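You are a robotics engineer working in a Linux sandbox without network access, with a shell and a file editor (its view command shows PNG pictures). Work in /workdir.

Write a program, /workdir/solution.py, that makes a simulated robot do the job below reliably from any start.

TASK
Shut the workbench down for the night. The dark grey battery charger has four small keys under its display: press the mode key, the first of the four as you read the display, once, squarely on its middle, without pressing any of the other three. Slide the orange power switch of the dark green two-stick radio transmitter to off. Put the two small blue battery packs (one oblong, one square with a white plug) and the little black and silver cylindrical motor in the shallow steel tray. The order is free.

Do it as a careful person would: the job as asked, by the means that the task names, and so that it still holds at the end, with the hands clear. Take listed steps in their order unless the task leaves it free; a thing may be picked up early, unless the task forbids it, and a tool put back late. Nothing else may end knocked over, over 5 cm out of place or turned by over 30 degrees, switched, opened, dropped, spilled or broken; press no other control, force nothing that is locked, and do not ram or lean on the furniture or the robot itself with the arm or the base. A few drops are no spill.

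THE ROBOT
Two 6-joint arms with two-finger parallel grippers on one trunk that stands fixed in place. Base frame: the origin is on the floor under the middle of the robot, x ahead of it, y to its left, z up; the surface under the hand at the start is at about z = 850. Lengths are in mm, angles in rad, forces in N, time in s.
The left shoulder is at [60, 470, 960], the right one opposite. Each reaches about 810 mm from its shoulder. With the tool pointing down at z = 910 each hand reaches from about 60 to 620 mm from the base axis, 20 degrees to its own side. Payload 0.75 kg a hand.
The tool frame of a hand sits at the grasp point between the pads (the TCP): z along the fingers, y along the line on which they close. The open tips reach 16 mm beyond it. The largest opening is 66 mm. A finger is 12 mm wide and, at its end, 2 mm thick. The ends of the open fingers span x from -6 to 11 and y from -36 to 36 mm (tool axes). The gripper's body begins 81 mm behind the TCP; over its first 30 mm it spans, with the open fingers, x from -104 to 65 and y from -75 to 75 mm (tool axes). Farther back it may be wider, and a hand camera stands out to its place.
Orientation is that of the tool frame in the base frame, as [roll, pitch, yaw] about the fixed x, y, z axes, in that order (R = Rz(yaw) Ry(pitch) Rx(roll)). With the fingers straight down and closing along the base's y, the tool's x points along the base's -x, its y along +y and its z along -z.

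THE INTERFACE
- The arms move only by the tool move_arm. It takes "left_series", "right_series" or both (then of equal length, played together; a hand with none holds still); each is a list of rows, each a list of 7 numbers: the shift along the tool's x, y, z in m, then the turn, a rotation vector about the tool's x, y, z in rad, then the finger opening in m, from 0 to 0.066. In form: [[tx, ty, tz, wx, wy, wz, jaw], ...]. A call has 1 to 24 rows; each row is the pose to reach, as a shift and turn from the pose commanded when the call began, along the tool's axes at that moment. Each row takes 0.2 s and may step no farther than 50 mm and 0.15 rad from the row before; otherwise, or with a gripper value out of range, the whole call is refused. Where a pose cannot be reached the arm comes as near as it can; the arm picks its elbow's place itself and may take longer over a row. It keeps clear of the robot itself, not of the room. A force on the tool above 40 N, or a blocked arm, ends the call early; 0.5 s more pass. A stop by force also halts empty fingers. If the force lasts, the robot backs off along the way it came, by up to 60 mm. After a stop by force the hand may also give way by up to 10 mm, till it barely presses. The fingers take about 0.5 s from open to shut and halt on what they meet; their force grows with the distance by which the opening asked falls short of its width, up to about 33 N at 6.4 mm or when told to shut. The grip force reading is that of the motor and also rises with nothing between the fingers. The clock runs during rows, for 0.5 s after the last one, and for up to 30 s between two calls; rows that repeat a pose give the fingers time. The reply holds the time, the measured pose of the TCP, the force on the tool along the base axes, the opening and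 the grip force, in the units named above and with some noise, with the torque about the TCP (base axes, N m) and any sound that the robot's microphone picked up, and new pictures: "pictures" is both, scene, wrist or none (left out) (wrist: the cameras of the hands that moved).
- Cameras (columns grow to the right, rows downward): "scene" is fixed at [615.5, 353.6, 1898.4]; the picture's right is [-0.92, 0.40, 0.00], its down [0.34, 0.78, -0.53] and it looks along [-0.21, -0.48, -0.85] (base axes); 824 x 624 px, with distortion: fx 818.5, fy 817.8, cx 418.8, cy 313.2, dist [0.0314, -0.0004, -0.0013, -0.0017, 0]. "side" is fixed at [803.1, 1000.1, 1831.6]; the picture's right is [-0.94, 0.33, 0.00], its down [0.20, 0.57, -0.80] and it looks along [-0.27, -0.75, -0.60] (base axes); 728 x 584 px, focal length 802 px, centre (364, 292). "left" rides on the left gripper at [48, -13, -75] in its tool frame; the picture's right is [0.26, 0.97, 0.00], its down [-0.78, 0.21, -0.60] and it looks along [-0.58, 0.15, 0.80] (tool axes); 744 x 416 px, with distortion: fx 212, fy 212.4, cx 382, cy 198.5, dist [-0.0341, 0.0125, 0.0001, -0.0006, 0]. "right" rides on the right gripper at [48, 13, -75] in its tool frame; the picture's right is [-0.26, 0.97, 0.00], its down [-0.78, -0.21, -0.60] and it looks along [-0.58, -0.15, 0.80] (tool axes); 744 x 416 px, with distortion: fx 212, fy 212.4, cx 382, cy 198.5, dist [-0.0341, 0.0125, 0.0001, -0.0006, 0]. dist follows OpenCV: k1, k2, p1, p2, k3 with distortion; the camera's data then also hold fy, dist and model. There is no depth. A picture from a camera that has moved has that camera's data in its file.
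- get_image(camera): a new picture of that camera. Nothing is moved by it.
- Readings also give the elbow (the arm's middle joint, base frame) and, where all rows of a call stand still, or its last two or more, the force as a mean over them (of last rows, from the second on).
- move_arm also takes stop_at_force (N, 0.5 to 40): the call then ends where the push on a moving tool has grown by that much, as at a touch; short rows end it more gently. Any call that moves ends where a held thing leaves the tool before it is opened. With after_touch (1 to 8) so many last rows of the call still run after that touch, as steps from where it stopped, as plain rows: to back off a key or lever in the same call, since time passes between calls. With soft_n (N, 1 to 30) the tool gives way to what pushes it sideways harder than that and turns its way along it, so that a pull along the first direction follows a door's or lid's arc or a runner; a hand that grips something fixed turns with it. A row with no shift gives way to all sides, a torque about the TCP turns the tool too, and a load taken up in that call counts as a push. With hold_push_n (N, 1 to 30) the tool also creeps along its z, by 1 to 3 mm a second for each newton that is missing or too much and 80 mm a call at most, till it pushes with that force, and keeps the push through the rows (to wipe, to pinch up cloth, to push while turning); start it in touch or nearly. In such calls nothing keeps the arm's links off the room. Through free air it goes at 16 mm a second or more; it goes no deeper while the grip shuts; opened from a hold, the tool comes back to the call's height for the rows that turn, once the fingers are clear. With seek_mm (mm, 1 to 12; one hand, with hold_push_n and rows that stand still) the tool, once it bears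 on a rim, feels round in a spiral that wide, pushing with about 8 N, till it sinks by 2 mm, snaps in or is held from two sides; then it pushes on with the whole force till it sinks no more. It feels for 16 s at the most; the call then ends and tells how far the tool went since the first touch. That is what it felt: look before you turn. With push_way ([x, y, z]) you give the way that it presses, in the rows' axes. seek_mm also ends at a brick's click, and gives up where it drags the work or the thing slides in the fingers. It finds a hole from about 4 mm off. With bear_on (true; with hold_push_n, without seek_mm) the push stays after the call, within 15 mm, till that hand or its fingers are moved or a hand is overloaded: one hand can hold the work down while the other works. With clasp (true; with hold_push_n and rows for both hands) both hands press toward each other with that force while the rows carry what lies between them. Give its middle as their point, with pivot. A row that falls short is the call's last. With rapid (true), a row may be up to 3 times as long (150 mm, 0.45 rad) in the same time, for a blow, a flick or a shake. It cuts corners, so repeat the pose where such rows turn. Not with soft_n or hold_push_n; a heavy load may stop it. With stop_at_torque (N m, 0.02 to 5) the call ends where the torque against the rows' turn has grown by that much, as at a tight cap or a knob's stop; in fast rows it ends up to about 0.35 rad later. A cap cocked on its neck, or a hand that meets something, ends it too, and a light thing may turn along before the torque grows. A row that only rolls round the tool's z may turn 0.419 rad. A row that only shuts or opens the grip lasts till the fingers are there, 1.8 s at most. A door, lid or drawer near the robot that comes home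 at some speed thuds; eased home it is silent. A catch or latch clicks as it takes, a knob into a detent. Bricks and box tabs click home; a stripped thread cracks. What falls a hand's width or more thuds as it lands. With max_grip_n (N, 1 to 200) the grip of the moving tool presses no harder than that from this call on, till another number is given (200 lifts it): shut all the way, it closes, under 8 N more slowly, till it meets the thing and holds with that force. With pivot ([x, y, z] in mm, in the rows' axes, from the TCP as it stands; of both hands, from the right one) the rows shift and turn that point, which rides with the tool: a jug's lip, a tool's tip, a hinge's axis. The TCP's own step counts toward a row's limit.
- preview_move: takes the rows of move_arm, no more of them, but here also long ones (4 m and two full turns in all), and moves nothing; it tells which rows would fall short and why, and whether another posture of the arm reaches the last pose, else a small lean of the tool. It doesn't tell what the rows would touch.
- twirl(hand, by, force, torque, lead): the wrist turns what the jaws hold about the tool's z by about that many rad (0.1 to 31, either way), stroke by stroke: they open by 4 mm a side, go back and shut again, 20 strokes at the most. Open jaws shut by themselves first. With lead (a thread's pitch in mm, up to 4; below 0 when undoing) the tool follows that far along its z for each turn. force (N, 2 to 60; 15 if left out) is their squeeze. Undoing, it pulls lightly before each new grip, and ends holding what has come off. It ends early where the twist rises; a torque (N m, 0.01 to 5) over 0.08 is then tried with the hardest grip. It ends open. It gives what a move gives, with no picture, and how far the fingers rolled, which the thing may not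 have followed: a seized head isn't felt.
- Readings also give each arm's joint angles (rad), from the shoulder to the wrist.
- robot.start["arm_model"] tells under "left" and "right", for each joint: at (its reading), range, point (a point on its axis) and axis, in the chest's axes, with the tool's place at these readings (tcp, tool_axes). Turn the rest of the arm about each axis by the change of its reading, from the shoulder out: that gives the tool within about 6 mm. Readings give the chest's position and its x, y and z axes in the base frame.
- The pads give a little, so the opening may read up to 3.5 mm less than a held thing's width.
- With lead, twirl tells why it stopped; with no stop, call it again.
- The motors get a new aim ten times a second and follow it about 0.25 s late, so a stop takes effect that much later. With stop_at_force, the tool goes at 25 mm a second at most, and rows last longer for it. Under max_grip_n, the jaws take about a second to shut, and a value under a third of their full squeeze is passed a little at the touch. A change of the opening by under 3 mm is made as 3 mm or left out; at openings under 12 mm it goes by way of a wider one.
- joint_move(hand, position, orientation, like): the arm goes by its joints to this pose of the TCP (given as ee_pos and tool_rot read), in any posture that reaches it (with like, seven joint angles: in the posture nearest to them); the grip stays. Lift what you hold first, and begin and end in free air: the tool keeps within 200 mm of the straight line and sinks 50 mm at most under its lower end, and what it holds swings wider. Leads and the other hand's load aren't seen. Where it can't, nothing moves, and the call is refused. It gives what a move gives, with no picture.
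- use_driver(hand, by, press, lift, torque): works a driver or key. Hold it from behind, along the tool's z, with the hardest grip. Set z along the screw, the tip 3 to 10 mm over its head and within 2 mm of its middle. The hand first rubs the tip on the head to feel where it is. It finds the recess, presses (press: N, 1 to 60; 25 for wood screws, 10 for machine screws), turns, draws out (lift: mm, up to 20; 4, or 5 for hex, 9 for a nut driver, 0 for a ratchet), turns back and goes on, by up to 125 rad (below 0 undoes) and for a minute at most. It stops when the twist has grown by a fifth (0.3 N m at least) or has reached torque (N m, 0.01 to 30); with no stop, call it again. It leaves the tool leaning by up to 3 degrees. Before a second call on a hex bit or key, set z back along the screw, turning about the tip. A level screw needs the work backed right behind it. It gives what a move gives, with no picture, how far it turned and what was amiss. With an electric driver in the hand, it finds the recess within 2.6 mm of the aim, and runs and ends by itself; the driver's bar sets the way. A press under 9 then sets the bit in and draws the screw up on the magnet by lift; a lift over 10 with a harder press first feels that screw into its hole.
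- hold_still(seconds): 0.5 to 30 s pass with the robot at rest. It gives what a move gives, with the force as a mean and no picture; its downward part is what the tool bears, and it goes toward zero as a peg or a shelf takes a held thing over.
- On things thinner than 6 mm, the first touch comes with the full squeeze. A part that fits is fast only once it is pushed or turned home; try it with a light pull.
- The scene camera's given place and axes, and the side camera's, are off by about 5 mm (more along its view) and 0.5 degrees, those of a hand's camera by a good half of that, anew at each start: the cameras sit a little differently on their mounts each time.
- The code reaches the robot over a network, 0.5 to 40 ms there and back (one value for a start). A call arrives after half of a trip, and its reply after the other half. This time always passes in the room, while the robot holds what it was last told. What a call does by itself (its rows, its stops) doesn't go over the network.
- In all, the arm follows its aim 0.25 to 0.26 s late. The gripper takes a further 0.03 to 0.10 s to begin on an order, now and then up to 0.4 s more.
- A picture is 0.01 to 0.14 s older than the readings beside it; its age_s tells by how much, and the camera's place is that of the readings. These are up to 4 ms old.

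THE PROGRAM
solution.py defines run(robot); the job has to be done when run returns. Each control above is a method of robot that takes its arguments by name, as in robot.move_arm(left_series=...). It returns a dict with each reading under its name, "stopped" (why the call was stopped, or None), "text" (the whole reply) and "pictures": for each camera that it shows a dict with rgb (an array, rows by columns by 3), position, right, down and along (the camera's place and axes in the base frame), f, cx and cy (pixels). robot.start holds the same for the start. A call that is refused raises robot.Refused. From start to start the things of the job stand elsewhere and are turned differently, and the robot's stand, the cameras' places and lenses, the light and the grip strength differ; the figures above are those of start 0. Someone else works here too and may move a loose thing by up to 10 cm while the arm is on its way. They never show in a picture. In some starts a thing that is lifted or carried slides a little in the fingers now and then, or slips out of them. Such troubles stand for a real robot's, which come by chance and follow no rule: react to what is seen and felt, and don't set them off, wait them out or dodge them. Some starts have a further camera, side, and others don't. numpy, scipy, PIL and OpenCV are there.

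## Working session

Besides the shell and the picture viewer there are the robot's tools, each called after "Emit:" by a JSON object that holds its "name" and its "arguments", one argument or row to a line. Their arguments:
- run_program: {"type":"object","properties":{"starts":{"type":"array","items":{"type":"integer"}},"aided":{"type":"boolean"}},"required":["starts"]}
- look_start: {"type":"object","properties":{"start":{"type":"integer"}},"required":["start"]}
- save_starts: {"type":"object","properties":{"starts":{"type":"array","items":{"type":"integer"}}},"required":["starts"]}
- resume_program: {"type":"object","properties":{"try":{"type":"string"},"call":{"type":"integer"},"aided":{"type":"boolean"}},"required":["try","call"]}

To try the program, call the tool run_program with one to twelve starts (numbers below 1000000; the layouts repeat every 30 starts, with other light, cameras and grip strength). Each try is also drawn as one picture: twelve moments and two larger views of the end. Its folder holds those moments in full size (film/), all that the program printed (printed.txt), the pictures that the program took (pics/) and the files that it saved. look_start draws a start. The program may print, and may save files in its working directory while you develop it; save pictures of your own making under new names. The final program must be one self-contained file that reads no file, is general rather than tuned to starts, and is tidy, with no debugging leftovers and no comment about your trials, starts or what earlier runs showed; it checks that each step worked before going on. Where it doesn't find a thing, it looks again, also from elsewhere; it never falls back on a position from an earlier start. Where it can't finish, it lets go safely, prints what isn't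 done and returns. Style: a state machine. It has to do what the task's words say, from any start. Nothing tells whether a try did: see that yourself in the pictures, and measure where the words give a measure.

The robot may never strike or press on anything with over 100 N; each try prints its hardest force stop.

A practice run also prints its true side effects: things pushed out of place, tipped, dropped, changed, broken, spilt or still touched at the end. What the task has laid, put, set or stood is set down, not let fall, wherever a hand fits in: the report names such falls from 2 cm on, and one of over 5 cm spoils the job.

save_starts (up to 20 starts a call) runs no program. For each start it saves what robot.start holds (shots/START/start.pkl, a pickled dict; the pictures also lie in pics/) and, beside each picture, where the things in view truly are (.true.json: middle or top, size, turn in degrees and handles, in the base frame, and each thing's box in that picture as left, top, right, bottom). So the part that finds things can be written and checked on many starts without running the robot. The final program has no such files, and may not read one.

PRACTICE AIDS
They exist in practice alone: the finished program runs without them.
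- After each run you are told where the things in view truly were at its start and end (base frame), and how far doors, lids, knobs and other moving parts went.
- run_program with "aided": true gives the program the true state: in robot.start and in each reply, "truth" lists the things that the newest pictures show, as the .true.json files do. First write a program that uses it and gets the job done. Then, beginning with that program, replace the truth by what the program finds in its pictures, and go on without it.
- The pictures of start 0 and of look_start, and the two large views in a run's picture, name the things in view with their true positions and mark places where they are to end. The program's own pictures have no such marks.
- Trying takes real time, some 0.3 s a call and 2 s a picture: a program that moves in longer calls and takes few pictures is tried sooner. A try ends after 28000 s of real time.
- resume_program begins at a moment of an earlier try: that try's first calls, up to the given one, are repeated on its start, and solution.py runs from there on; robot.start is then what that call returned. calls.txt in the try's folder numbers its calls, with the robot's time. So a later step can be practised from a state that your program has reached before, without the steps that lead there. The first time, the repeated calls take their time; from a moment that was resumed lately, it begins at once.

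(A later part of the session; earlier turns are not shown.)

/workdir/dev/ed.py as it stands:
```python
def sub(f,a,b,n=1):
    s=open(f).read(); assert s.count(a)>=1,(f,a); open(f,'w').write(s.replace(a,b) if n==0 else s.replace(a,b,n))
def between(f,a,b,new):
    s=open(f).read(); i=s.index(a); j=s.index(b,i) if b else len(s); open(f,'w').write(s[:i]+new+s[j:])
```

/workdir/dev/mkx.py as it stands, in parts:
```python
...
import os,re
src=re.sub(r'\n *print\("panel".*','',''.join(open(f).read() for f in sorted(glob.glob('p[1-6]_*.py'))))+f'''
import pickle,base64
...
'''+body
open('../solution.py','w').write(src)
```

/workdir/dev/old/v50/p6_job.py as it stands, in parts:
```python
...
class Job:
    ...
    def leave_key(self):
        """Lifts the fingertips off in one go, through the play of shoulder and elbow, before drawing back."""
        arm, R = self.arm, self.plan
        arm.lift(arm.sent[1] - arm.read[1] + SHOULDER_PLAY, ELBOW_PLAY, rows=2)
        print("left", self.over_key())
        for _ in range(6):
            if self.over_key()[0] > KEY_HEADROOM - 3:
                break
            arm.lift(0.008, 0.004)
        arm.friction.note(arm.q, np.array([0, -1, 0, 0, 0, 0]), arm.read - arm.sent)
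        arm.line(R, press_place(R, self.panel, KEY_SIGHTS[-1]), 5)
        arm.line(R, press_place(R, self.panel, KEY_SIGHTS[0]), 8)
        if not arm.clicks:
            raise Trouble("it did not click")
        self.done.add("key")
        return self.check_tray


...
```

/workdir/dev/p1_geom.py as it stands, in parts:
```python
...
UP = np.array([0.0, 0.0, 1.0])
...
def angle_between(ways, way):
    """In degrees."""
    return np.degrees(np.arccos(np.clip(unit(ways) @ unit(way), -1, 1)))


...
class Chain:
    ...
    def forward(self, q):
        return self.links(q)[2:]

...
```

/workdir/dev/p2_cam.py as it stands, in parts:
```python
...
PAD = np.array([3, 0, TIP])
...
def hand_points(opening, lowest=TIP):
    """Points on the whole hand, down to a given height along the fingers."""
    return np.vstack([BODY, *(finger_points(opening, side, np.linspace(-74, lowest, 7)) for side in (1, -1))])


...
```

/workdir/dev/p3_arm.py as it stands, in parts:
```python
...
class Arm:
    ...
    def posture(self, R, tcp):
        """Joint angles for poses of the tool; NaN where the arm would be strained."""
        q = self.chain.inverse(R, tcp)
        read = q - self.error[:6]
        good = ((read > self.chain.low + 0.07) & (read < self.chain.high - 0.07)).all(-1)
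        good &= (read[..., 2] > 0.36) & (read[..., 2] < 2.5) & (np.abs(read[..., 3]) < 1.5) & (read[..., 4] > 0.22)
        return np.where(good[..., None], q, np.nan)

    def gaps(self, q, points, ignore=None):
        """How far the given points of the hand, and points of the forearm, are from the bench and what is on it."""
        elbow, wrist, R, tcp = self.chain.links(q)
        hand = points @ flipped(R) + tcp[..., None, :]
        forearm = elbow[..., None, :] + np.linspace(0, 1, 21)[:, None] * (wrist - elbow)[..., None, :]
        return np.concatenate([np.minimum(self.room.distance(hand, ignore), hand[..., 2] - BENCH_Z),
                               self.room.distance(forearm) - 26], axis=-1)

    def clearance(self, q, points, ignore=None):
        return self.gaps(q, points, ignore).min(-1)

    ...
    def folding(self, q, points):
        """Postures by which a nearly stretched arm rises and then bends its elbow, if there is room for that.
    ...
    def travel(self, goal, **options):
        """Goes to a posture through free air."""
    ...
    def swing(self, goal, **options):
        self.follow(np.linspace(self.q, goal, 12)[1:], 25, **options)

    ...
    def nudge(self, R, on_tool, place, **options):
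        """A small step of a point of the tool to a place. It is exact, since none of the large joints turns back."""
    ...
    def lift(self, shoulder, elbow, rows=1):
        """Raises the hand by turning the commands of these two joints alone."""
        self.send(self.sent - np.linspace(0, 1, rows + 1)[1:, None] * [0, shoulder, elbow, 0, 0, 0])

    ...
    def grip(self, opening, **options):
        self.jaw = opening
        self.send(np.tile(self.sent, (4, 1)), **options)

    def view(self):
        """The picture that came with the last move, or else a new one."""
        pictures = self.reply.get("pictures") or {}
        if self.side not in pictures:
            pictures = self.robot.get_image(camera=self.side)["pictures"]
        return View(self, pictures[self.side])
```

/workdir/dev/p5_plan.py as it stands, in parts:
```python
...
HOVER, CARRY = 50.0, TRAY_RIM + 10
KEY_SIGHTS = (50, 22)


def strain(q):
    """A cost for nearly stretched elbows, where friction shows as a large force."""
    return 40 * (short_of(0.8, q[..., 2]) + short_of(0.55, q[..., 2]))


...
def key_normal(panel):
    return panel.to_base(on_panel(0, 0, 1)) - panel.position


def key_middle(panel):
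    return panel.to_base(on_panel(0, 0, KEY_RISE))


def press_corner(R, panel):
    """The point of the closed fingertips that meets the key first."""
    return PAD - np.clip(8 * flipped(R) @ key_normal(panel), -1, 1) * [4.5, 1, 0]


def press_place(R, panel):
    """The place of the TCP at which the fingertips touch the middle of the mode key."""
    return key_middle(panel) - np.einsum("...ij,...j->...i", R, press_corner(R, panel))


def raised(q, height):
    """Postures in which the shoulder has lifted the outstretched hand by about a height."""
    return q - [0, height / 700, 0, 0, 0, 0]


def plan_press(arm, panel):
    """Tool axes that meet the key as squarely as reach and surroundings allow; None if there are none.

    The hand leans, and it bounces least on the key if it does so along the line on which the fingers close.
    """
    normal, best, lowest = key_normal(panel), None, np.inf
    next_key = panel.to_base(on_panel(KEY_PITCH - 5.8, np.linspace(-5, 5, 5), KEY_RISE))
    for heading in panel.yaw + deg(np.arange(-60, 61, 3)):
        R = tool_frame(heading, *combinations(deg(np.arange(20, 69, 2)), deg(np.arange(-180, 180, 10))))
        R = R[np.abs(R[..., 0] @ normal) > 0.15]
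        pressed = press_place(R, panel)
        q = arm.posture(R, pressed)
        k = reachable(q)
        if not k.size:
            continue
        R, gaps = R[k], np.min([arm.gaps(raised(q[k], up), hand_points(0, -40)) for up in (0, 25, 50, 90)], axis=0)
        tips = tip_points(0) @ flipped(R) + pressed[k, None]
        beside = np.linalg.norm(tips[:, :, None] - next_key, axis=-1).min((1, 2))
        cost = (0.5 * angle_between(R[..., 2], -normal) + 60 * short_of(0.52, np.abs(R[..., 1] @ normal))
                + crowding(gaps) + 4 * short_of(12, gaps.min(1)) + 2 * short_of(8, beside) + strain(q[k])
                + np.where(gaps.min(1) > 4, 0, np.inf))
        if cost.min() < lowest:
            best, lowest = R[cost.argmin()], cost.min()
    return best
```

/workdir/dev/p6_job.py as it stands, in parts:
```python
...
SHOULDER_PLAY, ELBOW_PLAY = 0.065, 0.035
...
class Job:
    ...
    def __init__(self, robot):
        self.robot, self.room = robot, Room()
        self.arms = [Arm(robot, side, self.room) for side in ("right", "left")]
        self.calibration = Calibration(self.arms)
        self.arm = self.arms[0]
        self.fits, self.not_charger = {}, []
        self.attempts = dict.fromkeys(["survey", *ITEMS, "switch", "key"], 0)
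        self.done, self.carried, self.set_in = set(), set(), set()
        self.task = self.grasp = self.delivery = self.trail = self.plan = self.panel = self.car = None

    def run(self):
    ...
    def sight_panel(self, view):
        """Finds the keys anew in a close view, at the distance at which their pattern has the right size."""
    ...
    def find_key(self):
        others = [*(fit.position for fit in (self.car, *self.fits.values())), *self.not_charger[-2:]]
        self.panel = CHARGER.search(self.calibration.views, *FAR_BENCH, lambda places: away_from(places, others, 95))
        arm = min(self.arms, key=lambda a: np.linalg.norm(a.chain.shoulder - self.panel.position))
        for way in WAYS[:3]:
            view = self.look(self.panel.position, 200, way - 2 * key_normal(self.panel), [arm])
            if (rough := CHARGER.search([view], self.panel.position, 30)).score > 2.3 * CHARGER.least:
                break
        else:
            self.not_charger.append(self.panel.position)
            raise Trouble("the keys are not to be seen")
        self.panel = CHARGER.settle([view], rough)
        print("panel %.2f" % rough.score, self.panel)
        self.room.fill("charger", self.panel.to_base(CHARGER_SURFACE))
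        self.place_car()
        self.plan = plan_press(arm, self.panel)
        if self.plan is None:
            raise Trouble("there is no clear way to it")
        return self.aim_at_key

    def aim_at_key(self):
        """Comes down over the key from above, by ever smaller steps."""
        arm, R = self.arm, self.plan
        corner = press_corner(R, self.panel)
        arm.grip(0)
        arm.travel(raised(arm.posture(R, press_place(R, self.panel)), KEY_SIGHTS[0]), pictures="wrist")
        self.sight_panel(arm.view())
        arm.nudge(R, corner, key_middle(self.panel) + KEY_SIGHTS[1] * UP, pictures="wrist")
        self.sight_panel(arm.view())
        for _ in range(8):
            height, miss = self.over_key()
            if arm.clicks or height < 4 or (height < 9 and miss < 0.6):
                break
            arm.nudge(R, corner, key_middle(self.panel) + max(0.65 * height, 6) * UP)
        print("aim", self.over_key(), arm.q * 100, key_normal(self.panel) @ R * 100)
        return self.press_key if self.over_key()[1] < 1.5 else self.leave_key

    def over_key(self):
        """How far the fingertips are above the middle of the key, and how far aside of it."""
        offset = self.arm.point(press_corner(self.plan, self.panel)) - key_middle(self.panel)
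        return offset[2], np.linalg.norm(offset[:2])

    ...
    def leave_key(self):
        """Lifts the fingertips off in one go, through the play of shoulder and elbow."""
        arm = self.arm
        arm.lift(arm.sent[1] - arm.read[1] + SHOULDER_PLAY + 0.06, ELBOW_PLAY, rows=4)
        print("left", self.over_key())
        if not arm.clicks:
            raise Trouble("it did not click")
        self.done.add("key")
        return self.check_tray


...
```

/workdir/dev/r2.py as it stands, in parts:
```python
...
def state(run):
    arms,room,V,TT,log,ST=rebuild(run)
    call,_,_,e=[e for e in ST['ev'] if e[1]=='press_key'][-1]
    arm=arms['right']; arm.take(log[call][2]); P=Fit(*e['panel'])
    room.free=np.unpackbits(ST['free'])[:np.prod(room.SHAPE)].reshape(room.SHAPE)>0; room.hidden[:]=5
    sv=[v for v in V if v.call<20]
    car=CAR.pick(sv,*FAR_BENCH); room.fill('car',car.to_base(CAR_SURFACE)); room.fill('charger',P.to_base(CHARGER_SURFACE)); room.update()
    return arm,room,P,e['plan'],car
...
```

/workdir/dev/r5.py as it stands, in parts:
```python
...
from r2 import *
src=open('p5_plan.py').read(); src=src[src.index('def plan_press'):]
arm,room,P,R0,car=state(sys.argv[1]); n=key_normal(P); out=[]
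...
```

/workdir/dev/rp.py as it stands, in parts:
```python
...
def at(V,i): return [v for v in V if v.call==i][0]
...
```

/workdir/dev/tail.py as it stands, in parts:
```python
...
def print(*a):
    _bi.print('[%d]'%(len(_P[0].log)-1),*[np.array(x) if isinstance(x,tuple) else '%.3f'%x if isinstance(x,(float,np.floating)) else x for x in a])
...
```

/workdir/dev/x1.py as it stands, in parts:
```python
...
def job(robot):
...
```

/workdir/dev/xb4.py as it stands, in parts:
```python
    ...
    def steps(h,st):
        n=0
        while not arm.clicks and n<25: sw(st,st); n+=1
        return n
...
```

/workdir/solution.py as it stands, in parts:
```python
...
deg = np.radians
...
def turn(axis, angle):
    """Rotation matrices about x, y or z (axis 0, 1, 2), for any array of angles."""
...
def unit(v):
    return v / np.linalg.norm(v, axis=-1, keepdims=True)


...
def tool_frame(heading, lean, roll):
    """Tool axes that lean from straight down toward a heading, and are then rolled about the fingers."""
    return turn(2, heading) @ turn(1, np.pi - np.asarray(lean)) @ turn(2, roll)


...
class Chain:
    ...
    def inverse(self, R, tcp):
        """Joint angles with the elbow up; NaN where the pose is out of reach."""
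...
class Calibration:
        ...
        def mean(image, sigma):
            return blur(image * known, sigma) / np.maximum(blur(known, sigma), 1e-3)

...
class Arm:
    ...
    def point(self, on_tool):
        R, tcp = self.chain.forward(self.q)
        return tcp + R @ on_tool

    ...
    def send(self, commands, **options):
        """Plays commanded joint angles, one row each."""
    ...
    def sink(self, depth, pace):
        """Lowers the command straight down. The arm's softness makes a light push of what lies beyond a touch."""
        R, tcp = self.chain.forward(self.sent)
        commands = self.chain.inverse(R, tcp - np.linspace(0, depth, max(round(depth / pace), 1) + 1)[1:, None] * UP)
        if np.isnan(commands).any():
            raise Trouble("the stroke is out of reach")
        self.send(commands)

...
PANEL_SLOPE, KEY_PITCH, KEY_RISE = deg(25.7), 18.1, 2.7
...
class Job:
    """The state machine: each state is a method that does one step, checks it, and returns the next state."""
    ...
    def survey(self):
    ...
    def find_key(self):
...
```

Emit:
{"name": "run_program", "arguments": {
  "starts": [24,29,23,27],
  "aided": true
}}

```text
start 24: the program ran to its end; ended at 170 s after 43 calls; force stops 0; side effects: none; picture: runs/051_start24/film.png
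truly, at the start (base frame, mm): charger mode key middle [759.0, -262.0, 883.0], slid to -0.0 (shut 0.0, open 1.0); radio power switch middle [406.0, 118.0, 892.0], slid to 10.0 (shut 0.0, open 10.0); flat battery pack middle [330.0, -182.0, 856.0], turned -130.0 degrees; steel parts tray top [420.0, -112.0, 852.0], turned -90.0 degrees; small battery pack middle [332.0, -31.0, 855.0], turned 18.0 degrees; brushless motor middle [453.0, -248.0, 858.0], turned -65.0 degrees; charger minus key middle [761.0, -280.0, 883.0], slid to -0.0 (shut 0.0, open 1.0); charger plus key middle [764.0, -298.0, 883.0], slid to -0.0 (shut 0.0, open 1.0); charger start key middle [766.0, -315.0, 883.0], slid to -0.0 (shut 0.0, open 1.0); steering stick middle [434.0, 72.0, 913.0], turned to 0.0 degrees (shut 0.0, open 25.0); throttle stick middle [434.0, 164.0, 913.0], turned to -0.0 degrees (shut 0.0, open 25.0); radio transmitter middle [434.0, 118.0, 869.0], turned -90.0 degrees; steel parts tray middle [420.0, -112.0, 860.0], turned -90.0 degrees; front right wheel middle [581.0, -330.0, 966.0], turned to -0.0 degrees (shut 0.0, open 360.0); right steering knuckle middle [581.0, -340.0, 963.0], turned to 0.0 degrees (shut 0.0, open 28.0); steering tie rod middle [566.0, -382.0, 957.0], turned to -0.0 degrees (shut 0.0, open 30.0)
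truly, at the end (base frame, mm): charger mode key middle [759.0, -262.0, 883.0], slid to -0.0 (shut 0.0, open 1.0); radio power switch middle [406.0, 118.0, 892.0], slid to 10.0 (shut 0.0, open 10.0); flat battery pack middle [330.0, -182.0, 856.0], turned -130.0 degrees; steel parts tray top [420.0, -112.0, 852.0], turned -90.0 degrees; small battery pack middle [332.0, -31.0, 855.0], turned 18.0 degrees; brushless motor middle [453.0, -248.0, 858.0], turned -65.0 degrees; charger minus key middle [761.0, -280.0, 883.0], slid to -0.0 (shut 0.0, open 1.0); charger plus key middle [764.0, -298.0, 883.0], slid to -0.0 (shut 0.0, open 1.0); charger start key middle [766.0, -315.0, 883.0], slid to -0.0 (shut 0.0, open 1.0); front left wheel middle [581.0, -432.0, 938.0], turned to -0.0 degrees (shut 0.0, open 360.0); left steering knuckle middle [581.0, -422.0, 941.0], turned to 0.0 degrees (shut 0.0, open 28.0); steering tie rod middle [566.0, -382.0, 957.0], turned to -0.0 degrees (shut 0.0, open 30.0); charge lead socket middle [594.0, -534.0, 857.0], turned 49.0 degrees
truly, parts that move: charger mode key slides from 0 (shut) to 1 (open) mm: -0 at the start, -0 to 1.2 on the way, -0 at the end; radio power switch slides from 0 (shut) to 10 (open) mm: 10 at the start, 10 to 10 on the way, 10 at the end; charger minus key slides from 0 (shut) to 1 (open) mm: -0 at the start, -0 to -0 on the way, -0 at the end; charger plus key slides from 0 (shut) to 1 (open) mm: -0 at the start, -0 to -0 on the way, -0 at the end; charger start key slides from 0 (shut) to 1 (open) mm: -0 at the start, -0 to -0 on the way, -0 at the end; steering stick turns from 0 (shut) to 25 (open) degrees: 0 at the start, 0 to 0 on the way, 0 at the end; throttle stick turns from 0 (shut) to 25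 (open) degrees: -0 at the start, -0 to -0 on the way, -0 at the end; front right wheel turns from 0 (shut) to 360 (open) degrees: -0 at the start, -0 to -0 on the way, -0 at the end
[31] panel 0.31 [ 761.5 -255.   882.5] 11 0.10
[34] panel [ 762.6 -254.8  883.2] 9 0.20 115
[35] panel [ 761.4 -254.3  883.2] 10 0.19 109
[39] aim [3.8 0.5] [  50.6  -24.1   41.3 -118.1   87.5  145. ] [-69.8 -23.  -67.8]
[40] heard: click
[40] press 1 [-0.1 -0.5 -1.4]
[41] left [58.6  8.3]
[43] The workbench is shut down.
[43] cpu 65

start 29: the program ran to its end; ended at 173 s after 42 calls; force stops 0; side effects: none; picture: runs/051_start29/film.png
truly, at the start (base frame, mm): charger mode key middle [759.0, -212.0, 883.0], slid to -0.0 (shut 0.0, open 1.0); radio power switch middle [406.0, 47.0, 892.0], slid to 10.0 (shut 0.0, open 10.0); flat battery pack middle [291.0, -100.0, 856.0], turned 66.0 degrees; steel parts tray top [420.0, -183.0, 852.0], turned -90.0 degrees; small battery pack middle [253.0, -220.0, 855.0], turned 172.0 degrees; brushless motor middle [519.0, -255.0, 858.0], turned 39.0 degrees; charger minus key middle [761.0, -230.0, 883.0], slid to -0.0 (shut 0.0, open 1.0); charger plus key middle [764.0, -248.0, 883.0], slid to -0.0 (shut 0.0, open 1.0); charger start key middle [766.0, -265.0, 883.0], slid to -0.0 (shut 0.0, open 1.0); steel parts tray middle [420.0, -183.0, 860.0], turned -90.0 degrees; steering stick middle [434.0, 1.0, 913.0], turned to 0.0 degrees (shut 0.0, open 25.0); front right wheel middle [581.0, -280.0, 966.0], turned to -0.0 degrees (shut 0.0, open 360.0); pickup body shell middle [689.0, 455.0, 888.0], turned -90.0 degrees; radio transmitter middle [434.0, 47.0, 869.0], turned -90.0 degrees; front left wheel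 middle [581.0, -382.0, 938.0], turned to -0.0 degrees (shut 0.0, open 360.0); throttle stick middle [434.0, 93.0, 913.0], turned to -0.0 degrees (shut 0.0, open 25.0)
truly, at the end (base frame, mm): charger mode key middle [759.0, -212.0, 883.0], slid to -0.0 (shut 0.0, open 1.0); radio power switch middle [406.0, 47.0, 892.0], slid to 10.0 (shut 0.0, open 10.0); flat battery pack middle [291.0, -100.0, 856.0], turned 66.0 degrees; steel parts tray top [420.0, -183.0, 852.0], turned -90.0 degrees; small battery pack middle [253.0, -220.0, 855.0], turned 172.0 degrees; brushless motor middle [519.0, -255.0, 858.0], turned 39.0 degrees; charger minus key middle [761.0, -230.0, 883.0], slid to -0.0 (shut 0.0, open 1.0); charger plus key middle [764.0, -248.0, 883.0], slid to -0.0 (shut 0.0, open 1.0); charger start key middle [767.0, -265.0, 883.0], slid to -0.0 (shut 0.0, open 1.0); front left wheel middle [581.0, -382.0, 938.0], turned to -0.0 degrees (shut 0.0, open 360.0); charge lead socket middle [594.0, -484.0, 857.0], turned 49.0 degrees
truly, parts that move: charger mode key slides from 0 (shut) to 1 (open) mm: -0 at the start, -0 to 1.2 on the way, -0 at the end; radio power switch slides from 0 (shut) to 10 (open) mm: 10 at the start, 10 to 10 on the way, 10 at the end; charger minus key slides from 0 (shut) to 1 (open) mm: -0 at the start, -0 to -0 on the way, -0 at the end; charger plus key slides from 0 (shut) to 1 (open) mm: -0 at the start, -0 to -0 on the way, -0 at the end; charger start key slides from 0 (shut) to 1 (open) mm: -0 at the start, -0 to -0 on the way, -0 at the end; steering stick turns from 0 (shut) to 25 (open) degrees: 0 at the start, 0 to 0 on the way, 0 at the end; front right wheel turns from 0 (shut) to 360 (open) degrees: -0 at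 the start, -0 to -0 on the way, -0 at the end; front left wheel turns from 0 (shut) to 360 (open) degrees: -0 at the start, -0 to -0 on the way, -0 at the end
[29] panel 0.24 [ 763.5 -214.   882.5] 9 0.08
[29] key: there is no clear way to it
[31] panel 0.25 [ 762.2 -214.8  882.5] 9 0.07
[34] panel [ 763.7 -214.6  882.9] 8 0.25 110
[35] panel [ 762.6 -213.6  883.6] 8 0.20 103
[37] aim [6.8 0.1] [  53.6  -22.3   36.7 -114.7   80.   153.7] [-70.4  -4.5 -70.9]
[38] heard: click
[38] press 1 [ 0.6 -1.  -1.5]
[39] heard: click
[39] left [53.4  7.6]
[42] The workbench is shut down.
[42] cpu 72

start 23: the program ran to its end; ended at 171 s after 44 calls; force stops 0; side effects: none; picture: runs/051_start23/film.png
truly, at the start (base frame, mm): charger mode key middle [809.0, -312.0, 883.0], slid to -0.0 (shut 0.0, open 1.0); radio power switch middle [390.0, 130.0, 892.0], slid to 10.0 (shut 0.0, open 10.0); flat battery pack middle [301.0, -251.0, 856.0], turned 25.0 degrees; steel parts tray top [404.0, -100.0, 852.0], turned -90.0 degrees; small battery pack middle [320.0, -60.0, 855.0], turned 166.0 degrees; brushless motor middle [432.0, -285.0, 858.0], turned -80.0 degrees; charger minus key middle [811.0, -330.0, 883.0], slid to -0.0 (shut 0.0, open 1.0); charger plus key middle [814.0, -348.0, 883.0], slid to -0.0 (shut 0.0, open 1.0); charger start key middle [816.0, -365.0, 883.0], slid to -0.0 (shut 0.0, open 1.0); steering stick middle [418.0, 84.0, 913.0], turned to 0.0 degrees (shut 0.0, open 25.0); throttle stick middle [418.0, 176.0, 913.0], turned to -0.0 degrees (shut 0.0, open 25.0); radio transmitter middle [418.0, 130.0, 869.0], turned -90.0 degrees; steel parts tray middle [404.0, -100.0, 860.0], turned -90.0 degrees; front right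 wheel middle [631.0, -380.0, 966.0], turned to -0.0 degrees (shut 0.0, open 360.0); cleaning brush middle [564.0, 200.0, 867.0], turned -10.0 degrees; front left wheel middle [631.0, -482.0, 938.0], turned to -0.0 degrees (shut 0.0, open 360.0)
truly, at the end (base frame, mm): charger mode key middle [809.0, -312.0, 883.0], slid to -0.0 (shut 0.0, open 1.0); radio power switch middle [390.0, 130.0, 892.0], slid to 10.0 (shut 0.0, open 10.0); flat battery pack middle [301.0, -251.0, 856.0], turned 25.0 degrees; steel parts tray top [404.0, -100.0, 852.0], turned -90.0 degrees; small battery pack middle [320.0, -60.0, 855.0], turned 166.0 degrees; brushless motor middle [432.0, -285.0, 858.0], turned -80.0 degrees; charger minus key middle [811.0, -330.0, 883.0], slid to -0.0 (shut 0.0, open 1.0); charger plus key middle [814.0, -348.0, 883.0], slid to -0.0 (shut 0.0, open 1.0); charger start key middle [817.0, -365.0, 883.0], slid to -0.0 (shut 0.0, open 1.0); front left wheel middle [631.0, -482.0, 938.0], turned to -0.0 degrees (shut 0.0, open 360.0)
truly, parts that move: charger mode key slides from 0 (shut) to 1 (open) mm: -0 at the start, -0 to 1.2 on the way, -0 at the end; radio power switch slides from 0 (shut) to 10 (open) mm: 10 at the start, 10 to 10 on the way, 10 at the end; charger minus key slides from 0 (shut) to 1 (open) mm: -0 at the start, -0 to -0 on the way, -0 at the end; charger plus key slides from 0 (shut) to 1 (open) mm: -0 at the start, -0 to -0 on the way, -0 at the end; charger start key slides from 0 (shut) to 1 (open) mm: -0 at the start, -0 to -0 on the way, -0 at the end; steering stick turns from 0 (shut) to 25 (open) degrees: 0 at the start, 0 to 0 on the way, 0 at the end; throttle stick turns from 0 (shut) to 25 (open) degrees: -0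 at the start, -0 to -0 on the way, -0 at the end; front right wheel turns from 0 (shut) to 360 (open) degrees: -0 at the start, -0 to -0 on the way, -0 at the end
[31] panel 0.32 [ 808.2 -315.2  882.5] 8 0.16
[34] panel [ 809.9 -315.8  881.7] 7 0.26 107
[35] panel [ 808.2 -315.2  881.9] 8 0.20 103
[39] aim [3.1 1. ] [  35.2  -21.8   37.6 -110.3   64.9  146.3] [-70.7  -5.3 -70.5]
[40] heard: click
[40] press 1 [ 0.6 -0.5 -1.5]
[41] left [61.3  6.6]
[44] The workbench is shut down.
[44] cpu 63

start 27: the program ran to its end; ended at 178 s after 45 calls; force stops 0; side effects: none; picture: runs/051_start27/film.png
truly, at the start (base frame, mm): charger mode key middle [759.0, -312.0, 883.0], slid to -0.0 (shut 0.0, open 1.0); radio power switch middle [406.0, 182.0, 892.0], slid to 10.0 (shut 0.0, open 10.0); flat battery pack middle [290.0, -219.0, 856.0], turned -25.0 degrees; steel parts tray top [420.0, -48.0, 852.0], turned -90.0 degrees; small battery pack middle [280.0, 6.0, 855.0], turned 165.0 degrees; brushless motor middle [348.0, -117.0, 858.0], turned -148.0 degrees; charger minus key middle [761.0, -330.0, 883.0], slid to -0.0 (shut 0.0, open 1.0); charger plus key middle [764.0, -348.0, 883.0], slid to -0.0 (shut 0.0, open 1.0); charger start key middle [766.0, -365.0, 883.0], slid to -0.0 (shut 0.0, open 1.0); steering stick middle [434.0, 136.0, 913.0], turned to 0.0 degrees (shut 0.0, open 25.0); throttle stick middle [434.0, 228.0, 913.0], turned to -0.0 degrees (shut 0.0, open 25.0); radio transmitter middle [434.0, 182.0, 869.0], turned -90.0 degrees; steel parts tray middle [420.0, -48.0, 860.0], turned -90.0 degrees; front left wheel middle [581.0, -482.0, 938.0], turned to -0.0 degrees (shut 0.0, open 360.0); cleaning brush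 middle [580.0, 252.0, 867.0], turned -10.0 degrees; steering tie rod middle [566.0, -432.0, 957.0], turned to -0.0 degrees (shut 0.0, open 30.0)
truly, at the end (base frame, mm): charger mode key middle [759.0, -312.0, 883.0], slid to -0.0 (shut 0.0, open 1.0); radio power switch middle [406.0, 182.0, 892.0], slid to 10.0 (shut 0.0, open 10.0); flat battery pack middle [290.0, -219.0, 856.0], turned -25.0 degrees; steel parts tray top [420.0, -48.0, 852.0], turned -90.0 degrees; small battery pack middle [280.0, 6.0, 855.0], turned 165.0 degrees; brushless motor middle [348.0, -117.0, 858.0], turned -148.0 degrees; charger minus key middle [761.0, -330.0, 883.0], slid to -0.0 (shut 0.0, open 1.0); charger plus key middle [764.0, -348.0, 883.0], slid to -0.0 (shut 0.0, open 1.0); charger start key middle [766.0, -365.0, 883.0], slid to -0.0 (shut 0.0, open 1.0); steering tie rod middle [566.0, -432.0, 957.0], turned to -0.0 degrees (shut 0.0, open 30.0); front left wheel middle [581.0, -482.0, 938.0], turned to -0.0 degrees (shut 0.0, open 360.0); right steering knuckle middle [581.0, -390.0, 963.0], turned to 0.0 degrees (shut 0.0, open 28.0); front right wheel middle [581.0, -380.0, 966.0], turned to -0.0 degrees (shut 0.0, open 360.0); charge lead socket middle [594.0, -584.0, 857.0], turned 49.0 degrees; motor lead middle [593.0, -537.0, 856.0], turned -90.0 degrees
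truly, parts that move: charger mode key slides from 0 (shut) to 1 (open) mm: -0 at the start, -0 to 1.1 on the way, -0 at the end; radio power switch slides from 0 (shut) to 10 (open) mm: 10 at the start, 10 to 10 on the way, 10 at the end; charger minus key slides from 0 (shut) to 1 (open) mm: -0 at the start, -0 to -0 on the way, -0 at the end; charger plus key slides from 0 (shut) to 1 (open) mm: -0 at the start, -0 to -0 on the way, -0 at the end; charger start key slides from 0 (shut) to 1 (open) mm: -0 at the start, -0 to -0 on the way, -0 at the end; steering stick turns from 0 (shut) to 25 (open) degrees: 0 at the start, 0 to 0 on the way, 0 at the end; throttle stick turns from 0 (shut) to 25 (open) degrees: -0 at the start, -0 to -0 on the way, -0 at the end; front left wheel turns from 0 (shut) to 360 (open) degrees: -0 at the start, -0 to -0 on the way, -0 at the end
[33] panel 0.26 [ 759.5 -314.   882.5] 7 0.22
[38] panel [ 766.6 -313.8  884.6] 19 0.07 135
[39] panel [ 758.1 -309.9  885.9] 30 0.09 106
[41] aim [8.8 0.5] [ 43.3 -24.3  30.5 -94.9 106.1 269.4] [-49.9  62.3 -60.2]
[42] heard: click
[42] press 1 [-0.8 -0.6 -5.1]
[43] left [48.6  7.2]
[45] The workbench is shut down.
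[45] cpu 65
```

```bash
cd /workdir/dev; cat r4.py; cat rp.py | head -60; cat ev.py
```

```text
from r2 import *
for run in sys.argv[1:]:
    arm,room,P,R0,car=state(run); n=key_normal(P); t=time.time()
    R=plan_press(arm,P); q=arm.posture(R,press_place(R,P))
    g=min(arm.clearance(arm.posture(R,press_place(R,P,*s)),hand_points(0,-40)) for s in ((0,0),(0,16),(22,16),(50,16)))
    print(run,np.round(q,2).tolist(),'gap %.0f angle %.0f cam %.0f'%(g,angle_between(R[:,2],-n),angle_between(R@(PAD-arm.seat),-n)),np.round(n@R,2).tolist(),'%.1fs'%(time.time()-t))
import sys,pickle,glob,os,time,lib
for f in sorted(glob.glob('/workdir/dev/p[0-9]_*.py')): exec(compile(open(f).read(),f,'exec'))
np.set_printoptions(precision=1,suppress=True,linewidth=190)
from lib import show,grid
def rebuild(run,polish_at=14,cache=True):
    """arms, room, views (with .call) from a run's log"""
    log,ST=pickle.load(open(f'/workdir/runs/{run}/log.pkl','rb'))
    class Rb: start=log[0][2]
    room=Room(); arms={s:Arm(Rb,s,room) for s in ('right','left')}; V=[]
    if 'err' in ST:
        for a,e in zip(arms.values(),ST['err']): a.error=e
    for i,(n,kw,r) in enumerate(log[1:],1):
        for s,a in arms.items():
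            if s+'_ee_pos' in r: a.take(r)
            if 'errs' in ST: a.error=ST['errs'].get(max(i+1,20),ST['err'])[s=='left']
            if s in (r.get('pictures') or {}): v=View(a,r['pictures'][s]); v.call=i; v.opening=a.opening; V.append(v)
    st=int(run.split('start')[1]); TT=lib.truth(st%30)
    if 'truth' in log[0][2]: TT.update({t['name']:t for t in log[0][2]['truth'] if 'centre' in t})
    return arms,room,V,TT,log,ST
def crop(v,P,r=30,n=240,gamma=1):
    u=v.project(np.array([P],float))[0]; k=r*212/((P-v.position)@v.axes[:,2])
    M=np.array([[n/2/k,0,n/2-u[0]*n/2/k],[0,n/2/k,n/2-u[1]*n/2/k]]); im=cv2.warpAffine(v.rgb,M,(n,n),flags=cv2.INTER_CUBIC)
    return (255*(im/255.)**gamma).astype('u1'),M
def hmap(room,k=2):
    h=np.where(room.solid.any(2),(room.solid*np.arange(1,43)).max(2),0)[::-1,::-1]
    im=cv2.applyColorMap((h*6).astype('u1'),cv2.COLORMAP_TURBO)[:,:,::-1].copy(); im[h==0]=0
    return cv2.resize(im,None,fx=k,fy=k,interpolation=cv2.INTER_NEAREST)

def at(V,i): return [v for v in V if v.call==i][0]
def fits_at(ST,i): return {n:Fit(*f) for n,f in [e for e in ST['ev'] if e[0]<=i][-1][3]['fits'].items()}
Fit.__repr__=lambda f:'%s %.0f %.2f'%(f.position,np.degrees(f.yaw),f.score)
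def survey(run):
    D=pickle.load(open(f'/workdir/dev/out/S_{run}.pkl','rb'))
    class Rb: start=D['start']
    room=Room(); arms={s:Arm(Rb,s,room) for s in ('right','left')}; V=[]
    for a,e in zip(arms.values(),D['err']): a.error=e
    for s,i,r in D['calls']:
        arms[s].take(r); v=View(arms[s],r['pictures'][s]); v.call=i; V.append(v)
    return arms,room,V,D['TT']
def surveys(): return sorted(f[2:-4] for f in os.listdir('/workdir/dev/out') if f.startswith('S_'))
import sys,pickle,numpy as np,cv2
from lib import show,grid
np.set_printoptions(precision=1,suppress=True,linewidth=190)
run=sys.argv[1]; log,ST=pickle.load(open(f'/workdir/runs/{run}/log.pkl','rb'))
if len(sys.argv)==2:
    print(' '.join('%d:%s'%(e[0],e[1]) for e in ST['ev']))
    print('pics',[i for i,(n,k,r) in enumerate(log) if r.get('pictures')])
else:
    ims=[]
    for i in map(int,sys.argv[2:]):
        for s,p in log[i][2]['pictures'].items():
            im=np.array(p['rgb']).copy(); cv2.putText(im,str(i),(5,25),0,0.9,(255,255,0),2); ims.append(cv2.resize(im,None,fx=.7,fy=.7,interpolation=cv2.INTER_AREA))
    show(grid(ims,3))
```

```bash
cd /workdir/dev; cat r2.py; cat > t1.py <<'E'
from r2 import *
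for run in sys.argv[1:]:
    arm,room,P,R0,car=state(run); n=key_normal(P)
    q=arm.posture(R0,press_place(R0,P)); H=hand_points(0,-40)
    print(run,(q*100).round(),(n@R0*100).round())
    for up in (0,10,25,50,90,130,200):
        g=arm.gaps(raised(q,up),H); i=g.argmin(); R,t=arm.chain.forward(raised(q,up))
        print('  ',up,'%.0f'%g.min(),(H[i],H[i]@R.T+t) if i<len(H) else 'forearm %d'%(i-len(H)))
E
python t1.py 050_start23 050_start24 050_start28 050_start29
```

```text
from rp import *
def state(run):
    arms,room,V,TT,log,ST=rebuild(run)
    call,_,_,e=[e for e in ST['ev'] if e[1]=='press_key'][-1]
    arm=arms['right']; arm.take(log[call][2]); P=Fit(*e['panel'])
    room.free=np.unpackbits(ST['free'])[:np.prod(room.SHAPE)].reshape(room.SHAPE)>0; room.hidden[:]=5
    sv=[v for v in V if v.call<20]
    car=CAR.pick(sv,*FAR_BENCH); room.fill('car',car.to_base(CAR_SURFACE)); room.fill('charger',P.to_base(CHARGER_SURFACE)); room.update()
    return arm,room,P,e['plan'],car
if __name__=='__main__':
    arm,room,P,R0,car=state(sys.argv[1]); c=arm.chain; n=key_normal(P)
    np.set_printoptions(precision=2)
    print(c.shoulder,c.upper,c.fore,c.hand,arm.q,'tool z',R0[:,2],'n',n,'key',key_middle(P),car)
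    print('rows: lean; cols: heading; entries best gap/bend/angle')
    H=np.arange(-30,46,10); print('   ',*['%10d'%h for h in H])
    for lean in range(28,81,4):
        out=[]
        for h in H:
            R=tool_frame(deg(h),deg(lean),deg(np.arange(-180,180,10)))
            st=[arm.posture(R,press_place(R,P,*s)) for s in ((0,0),(0,11))]; k=reachable(*st)
            if not k.size: out.append('%10s'%'-'); continue
            g=np.min([arm.gaps(q[k],hand_points(0,-40)) for q in st],axis=0).min(1); i=g.argmax()
            out.append('%3d/%.1f/%2d'%(g[i],st[0][k[i],2],angle_between(R[k[i],:,2],-n)))
        print('%3d'%lean,*out)
050_start23 [  32.  -27.   48. -101.   52.  -75.] [ 34. -55. -77.]
   0 7 (array([-19.,  75., -81.]), array([ 689. , -304.3,  857.4]))
   10 16 (array([ 64.,  23., -72.]), array([ 720.8, -370.5,  932.3]))
   25 10 (array([ 64., -23., -92.]), array([ 723.2, -355.6,  994.3]))
   50 -2 (array([ 54., -23., -82.]), array([ 731.1, -347.9, 1011.4]))
   90 -2 (array([ 64.,  23., -72.]), array([ 719.7, -370.9, 1007.6]))
   130 5 (array([ 29.,  27., -40.]), array([ 747.3, -343.2, 1023.7]))
   200 44 (array([ 19.,  75., -81.]), array([ 688.5, -340.6, 1052.5]))
050_start24 [  45.  -36.   64. -112.   64.  -37.] [ 25. -57. -78.]
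   0 11 (array([-19.,  75., -81.]), array([ 644.2, -225.7,  861.5]))
   10 18 (array([ 64., -23., -72.]), array([ 690.3, -301. ,  964.3]))
   25 14 (array([ 64., -23., -92.]), array([ 672.5, -297.8,  986.9]))
   50 -2 (array([ 54., -23., -92.]), array([ 672.5, -288.5, 1008.1]))
   90 -2 (array([ 54. ,   7.7, -72. ]), array([ 675.6, -294.1, 1008.2]))
   130 9 (array([ 44.,  23., -72.]), array([ 668.4, -285.9, 1029.2]))
   200 42 (array([ 19.,  75., -81.]), array([ 641.1, -262.4, 1043.5]))
050_start28 [  47.  -35.   68. -136.   65.   73.] [-32. -63. -71.]
   0 11 (array([ 19.,  75., -81.]), array([ 659.7, -198.9,  861. ]))
   10 12 (array([  0., -75., -99.]), array([ 671.4, -285.8,  994.6]))
   25 4 (array([  0., -75., -81.]), array([ 687.1, -289.7, 1001.8]))
   50 -2 (array([ 19., -75., -81.]), array([ 678.4, -303.4, 1012.5]))
   90 10 (array([ 29. , -27. , -51.3]), array([ 696.7, -282.2, 1000.5]))
   130 5 (array([ 54., -23., -72.]), array([ 666.5, -293. , 1022.2]))
   200 39 (array([ 64.,  23., -72.]), array([ 657.4, -267.5, 1047.4]))
050_start29 [  51.  -27.   45. -103.   70.  -49.] [ 23. -57. -79.]
   0 12 (array([-19.,  75., -81.]), array([ 644.6, -189.8,  861.9]))
   10 11 (array([ 64., -23., -72.]), array([ 692.7, -263.8,  965. ]))
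   25 12 (array([ 64., -23., -92.]), array([ 674.8, -261.1,  987.9]))
   50 -2 (array([ 54., -23., -92.]), array([ 674.5, -251.9, 1009.5]))
   90 -2 (array([ 44. ,   7.7, -72. ]), array([ 678.7, -247.5, 1009.5]))
   130 3 (array([ 29. ,  27. , -45.7]), array([ 695. , -237.7, 1018.8]))
   200 42 (array([ 19.,  75., -81.]), array([ 641.8, -227. , 1047.9]))
```

```bash
cd /workdir/dev; ls ../runs/050_start24 ../runs/050_start24/film; python ev.py 050_start24 74 75 78 79 92 93
```

```text
../runs/050_start24:
calls.txt
film
film.png
log.pkl
pics
printed.txt
solution.py

../runs/050_start24/film:
00_0s.png
01_19s.png
02_32s.png
03_53s.png
04_100s.png
05_114s.png
06_139s.png
07_155s.png
08_189s.png
09_225s.png
10_260s.png
11_298s.png
```

View /workdir/runs/050_start24/film.png

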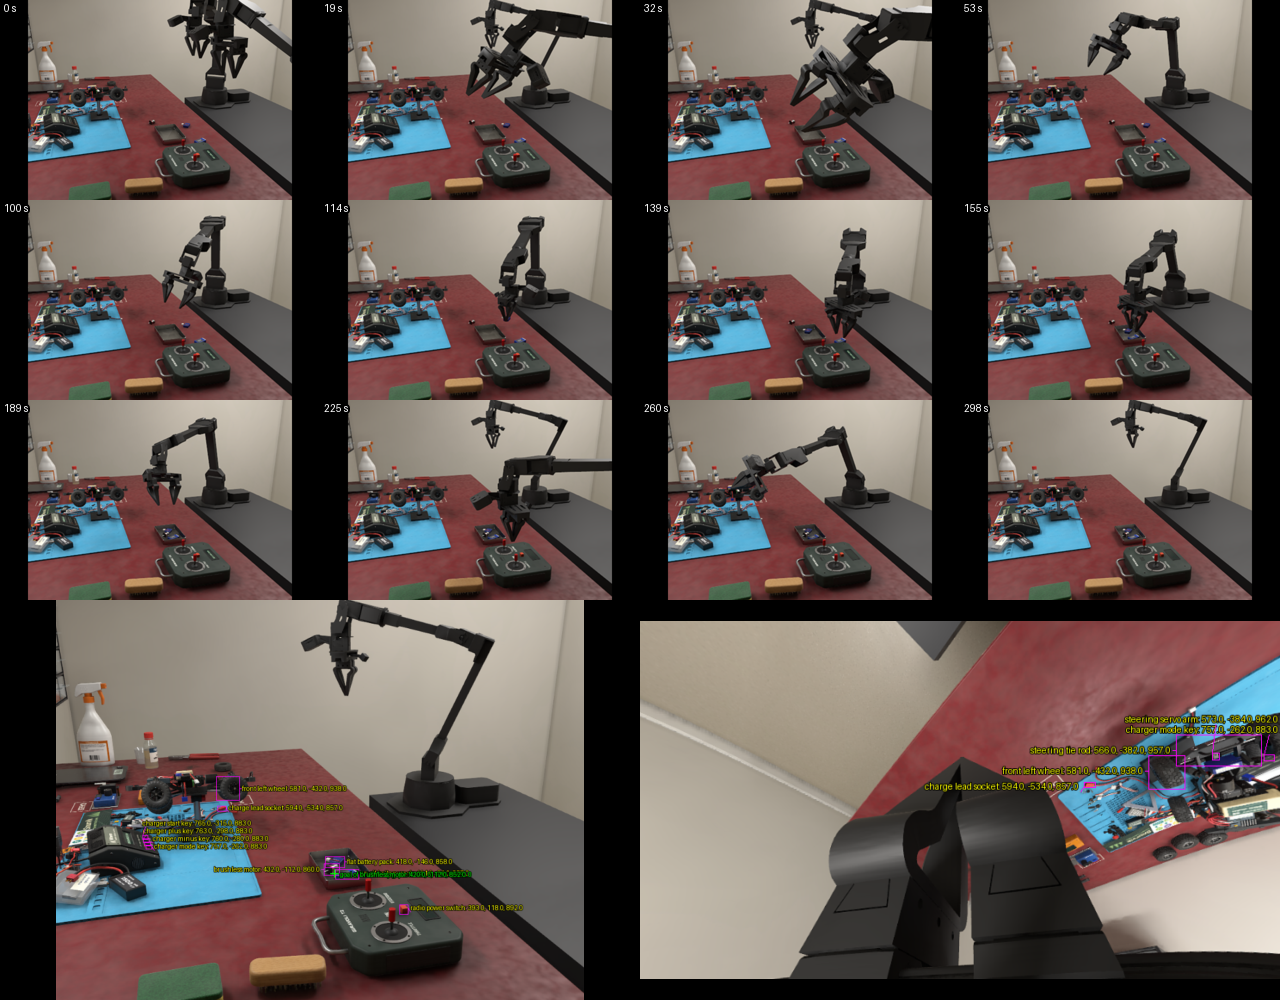

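View /workdir/dev/out/z.png

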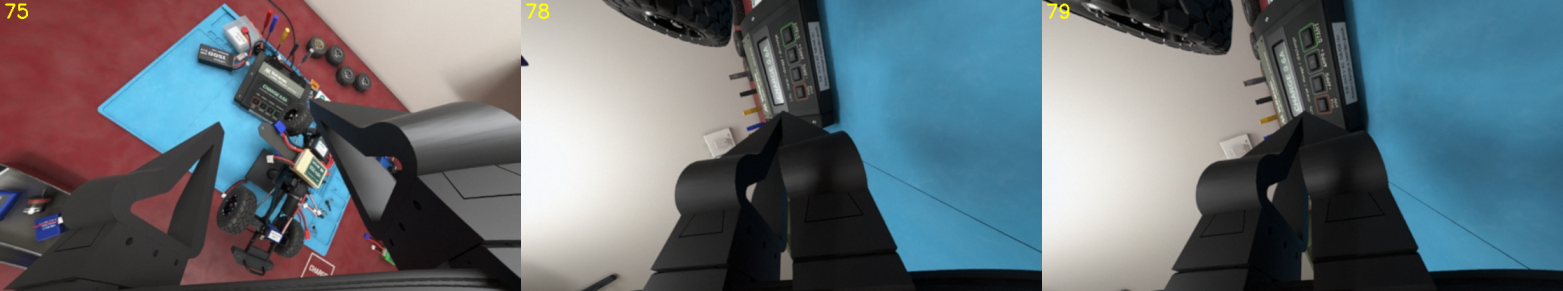

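```bash
cd /workdir/dev; cat > e1.py <<'E'
from ed import *
between('p5_plan.py','KEY_SIGHTS = ','def strain','''# Stages on the way to the key: by how much the waist stands turned aside, and how high the hand is.
KEY_STAGES = (0.13, 40), (0.05, 28), (0, 20)


''')
between('p5_plan.py','def raised','def plan_press','''def key_stages(q, side):
    """The postures by which the outstretched arm swings in from one side, under what overhangs, to a posture."""
    return [q + [side * aside, -height / 700, -height / 5000, 0, 0, 0] for aside, height in KEY_STAGES]


''')
sub('p5_plan.py','def plan_press(arm, panel):','def plan_press(arm, panel, side):')
sub('p5_plan.py','''[arm.gaps(raised(q[k], up), hand_points(0, -40)) for up in (0, 25, 50, 90)], axis=0)''','''[arm.gaps(at[k], hand_points(0, -40)) for at in (q, *key_stages(q, side))], axis=0)''')
sub('p6_job.py','''        self.plan = plan_press(arm, self.panel)
''','''        self.side = np.sign(np.cross(*(fit.position - arm.chain.shoulder for fit in (self.car, self.panel)))[2])
        self.plan = plan_press(arm, self.panel, self.side)
''')
between('p6_job.py','    def aim_at_key','        for _ in range(8):\n            height','''    def aim_at_key(self):
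        """Swings in over the key, and comes down by ever smaller steps."""
        arm, R = self.arm, self.plan
        corner = press_corner(R, self.panel)
        self.stages = key_stages(arm.posture(R, press_place(R, self.panel)), self.side)
        arm.grip(0)
        arm.travel(self.stages[0])
        arm.swing(self.stages[1], pictures="wrist")
        self.sight_panel(arm.view())
        arm.nudge(R, corner, key_middle(self.panel) + KEY_STAGES[-1][1] * UP, pictures="wrist")
        self.sight_panel(arm.view())
''')
between('p6_job.py','        arm.lift(arm.sent[1]','        if not arm.clicks:\n            raise','''        arm.lift(arm.sent[1] - arm.read[1] + SHOULDER_PLAY, ELBOW_PLAY, rows=2)
        print("left", self.over_key())
        arm.swing(np.r_[arm.q[0], self.stages[1][1], arm.q[2] - 0.004, arm.q[3:]])
        arm.swing(np.r_[self.stages[0][:2], arm.q[2] - 0.004, arm.q[3:]])
''')
sub('p6_job.py','self.panel = self.car = None','self.panel = self.car = None\n        self.side = self.stages = None')
E
python e1.py; cat > t1.py <<'E'
from r2 import *
for run in sys.argv[1:]:
    arm,room,P,R0,car=state(run); n=key_normal(P)
    side=np.sign(np.cross(*(fit.position - arm.chain.shoulder for fit in (car, P)))[2])
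    R=plan_press(arm,P,side)
    q=arm.posture(R,press_place(R,P)); H=hand_points(0,-40); S=key_stages(q,side)
    print(run,side,(q*100).round(),(n@R*100).round(),[round(arm.clearance(x,H)) for x in (q,*S[::-1])],len(arm.folding(S[0],hand_points(0))),'cam %.0f'%angle_between(R@(PAD-arm.seat),-n))
E
python t1.py 050_start23 050_start24 050_start28 050_start29 051_start27 040_start22
```

```text
050_start23 1.0 [ 32. -25.  42. -90.  57. -68.] [ 24. -57. -79.] [11, 15, 22, 52] 3 cam 44
050_start24 1.0 [  45.  -35.   59. -103.   68.  -45.] [ 25. -54. -80.] [16, 14, 23, 55] 3 cam 42
050_start28 1.0 [  45.  -33.   56. -103.   73.  -44.] [ 27. -54. -79.] [17, 14, 24, 56] 3 cam 40
050_start29 1.0 [  51.  -25.   42. -102.   73.  -49.] [ 24. -57. -79.] [12, 12, 18, 52] 3 cam 42
051_start27 1.0 [  41.  -36.   58. -101.   83.  -22.] [ 35. -63. -69.] [27, 25, 36, 64] 3 cam 46
040_start22 1.0 [  53.  -24.   39. -102.   78.  -48.] [ 26. -57. -78.] [13, 15, 22, 53] 3 cam 42
```

```bash
cd /workdir/dev; cat > hk.py <<'E'

import builtins as _bi, traceback as _tb
from collections import Counter
np.set_printoptions(legacy='1.25',precision=1,suppress=True,linewidth=170)
def print(*a): pass
class _Q:
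    def __init__(s,robot): s._r=robot; s.start=robot.start; s.Refused=robot.Refused; s.quiet=False
    def __getattr__(s,n):
        def f(**kw):
            if s.quiet and 'pictures' in kw: kw['pictures']='none'
            return getattr(s._r,n)(**kw)
        return f
def run(robot):
    global KEY_STAGES
    rb=_Q(robot); job=Job(rb); job.task='survey'; job.check_tray=None; job.survey(); job.task='key'
    for _ in range(4):
        try: job.find_key(); break
        except Trouble as t: _bi.print(t)
    arm=job.arm; rng=np.random.default_rng(1); res={}; off={}; ODD=[]
    def keys(): return np.mean([t['centre'] for t in arm.reply['truth'] if t['name'].endswith(' key')],axis=0)
    def key(): return max(t['now'] for t in arm.reply['truth'] if 'mode key' in t['name'])
    def own(): return (arm.point(press_corner(job.plan,job.panel))-key_middle(job.panel))@turn(2,job.panel.yaw)@turn(1,-PANEL_SLOPE)
    def out():
        arm.swing(np.r_[arm.q[0], job.stages[1][1], arm.q[2] - 0.004, arm.q[3:]])
        arm.swing(np.r_[job.stages[0][:2], arm.q[2] - 0.004, arm.q[3:]])
    def rows(steps,ang=0):
        R0,tcp=arm.chain.forward(arm.sent); r=unit((key_middle(job.panel)-arm.chain.shoulder)*[1,1,0])
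        return arm.chain.inverse(R0,tcp+np.cumsum(steps)[:,None]*(-UP*np.cos(deg(ang))+r*np.sin(deg(ang))))
    def more():
        for _ in range(2):
            if not arm.clicks: arm.sink(8,5.5); job.extra+=1
    def even(over,per,ang=0):
        d=job.over_key()[0]+over; n=max(1,round(d/per)); arm.send(rows([d/n]*n,ang)); more()
    def lift(play=SHOULDER_PLAY,e=ELBOW_PLAY,n=2): arm.lift(arm.sent[1]-arm.read[1]+play,e,rows=n)
    P={'p':lambda:even(14,5.5)}; L={'l':lift}; REPS=20; TRAVEL=6; PLANS=[None]
#V
    nxt=job.aim_at_key(); sight,travel=job.sight_panel,arm.travel
    for plan in PLANS:
      if plan:
        lift(); out(); job.plan=plan(); rb.quiet=False; job.sight_panel,arm.travel=sight,travel; nxt=job.aim_at_key(); res={}; off={}
      _bi.print(arm.q*100,key_normal(job.panel)@job.plan*100,job.panel.position,'%.0f %.2f'%(np.degrees(job.panel.yaw),job.panel.score))
      k0,p0=keys(),job.panel.position.copy(); rb.quiet=True; job.sight_panel=lambda v:None; view=arm.view; arm.view=lambda:None; n=0
      for rep in range(REPS):
        if np.abs(keys()-k0)[0]>8: _bi.print('drift'); break
        for name,f in P.items():
            st='aim'; lv=list(L)[rng.integers(len(L))]
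            try:
                if n:
                    job.panel.position=p0+(keys()-k0)*[1,1,0]; arm.clicks=0
                    if n%TRAVEL==0: st='travel'; travel(arm.chain.inverse(tool_frame(0,0.3,0),np.array([430,-150,1100.]))); arm.travel=travel
                    else: arm.travel=lambda q:None
                    nxt=job.aim_at_key()
                n+=1; h,m=job.over_key(); job.extra=0; st='press'
                if nxt==job.press_key and not arm.clicks:
                    f(); c=arm.clicks; o=own(); k=key(); arm.clicks=0; st='lift'; L[lv](); h1=job.over_key()[0]; st='out'; out()
                    res.setdefault(name,[]).append('%d%s'%(c,'+'*job.extra)); res.setdefault('L '+lv,[]).append(arm.clicks)
                    off.setdefault(name,[]).append([h,*o,k]); off.setdefault('L '+lv,[]).append([h1])
                    if c>1 or arm.clicks: ODD.append('%s %s %d/%d h%.1f k%.1f'%(name,lv,c,arm.clicks,h,k))
                else:
                    res.setdefault('aim',[]).append('x%d'%arm.clicks); lift(); out()
            except Stopped:
                n+=1; res.setdefault('stops',[]).append(st)
                for _ in range(3):
                    try: lift(); out(); break
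                    except Stopped: pass
      arm.view=view
      for k,v in sorted(res.items()): _bi.print(k,dict(Counter(v)),*([f(off[k],axis=0) for f in (np.mean,np.std)] if k in off else []))
      _bi.print('; '.join(ODD[:12])); ODD.clear()
E
cat > hk.sh <<'E'
#!/bin/sh
python - "$1" <<'P'
import sys,glob
s=''.join(open(f).read() for f in sorted(glob.glob('p[1-6]_*.py')))
open('../solution.py','w').write(s+open('hk.py').read().replace('#V',''.join('    '+l+'\n' for l in sys.argv[1].split('\n'))))
P
E
chmod +x hk.sh; ./hk.sh 'REPS=40'
```

```text
(no output)
```

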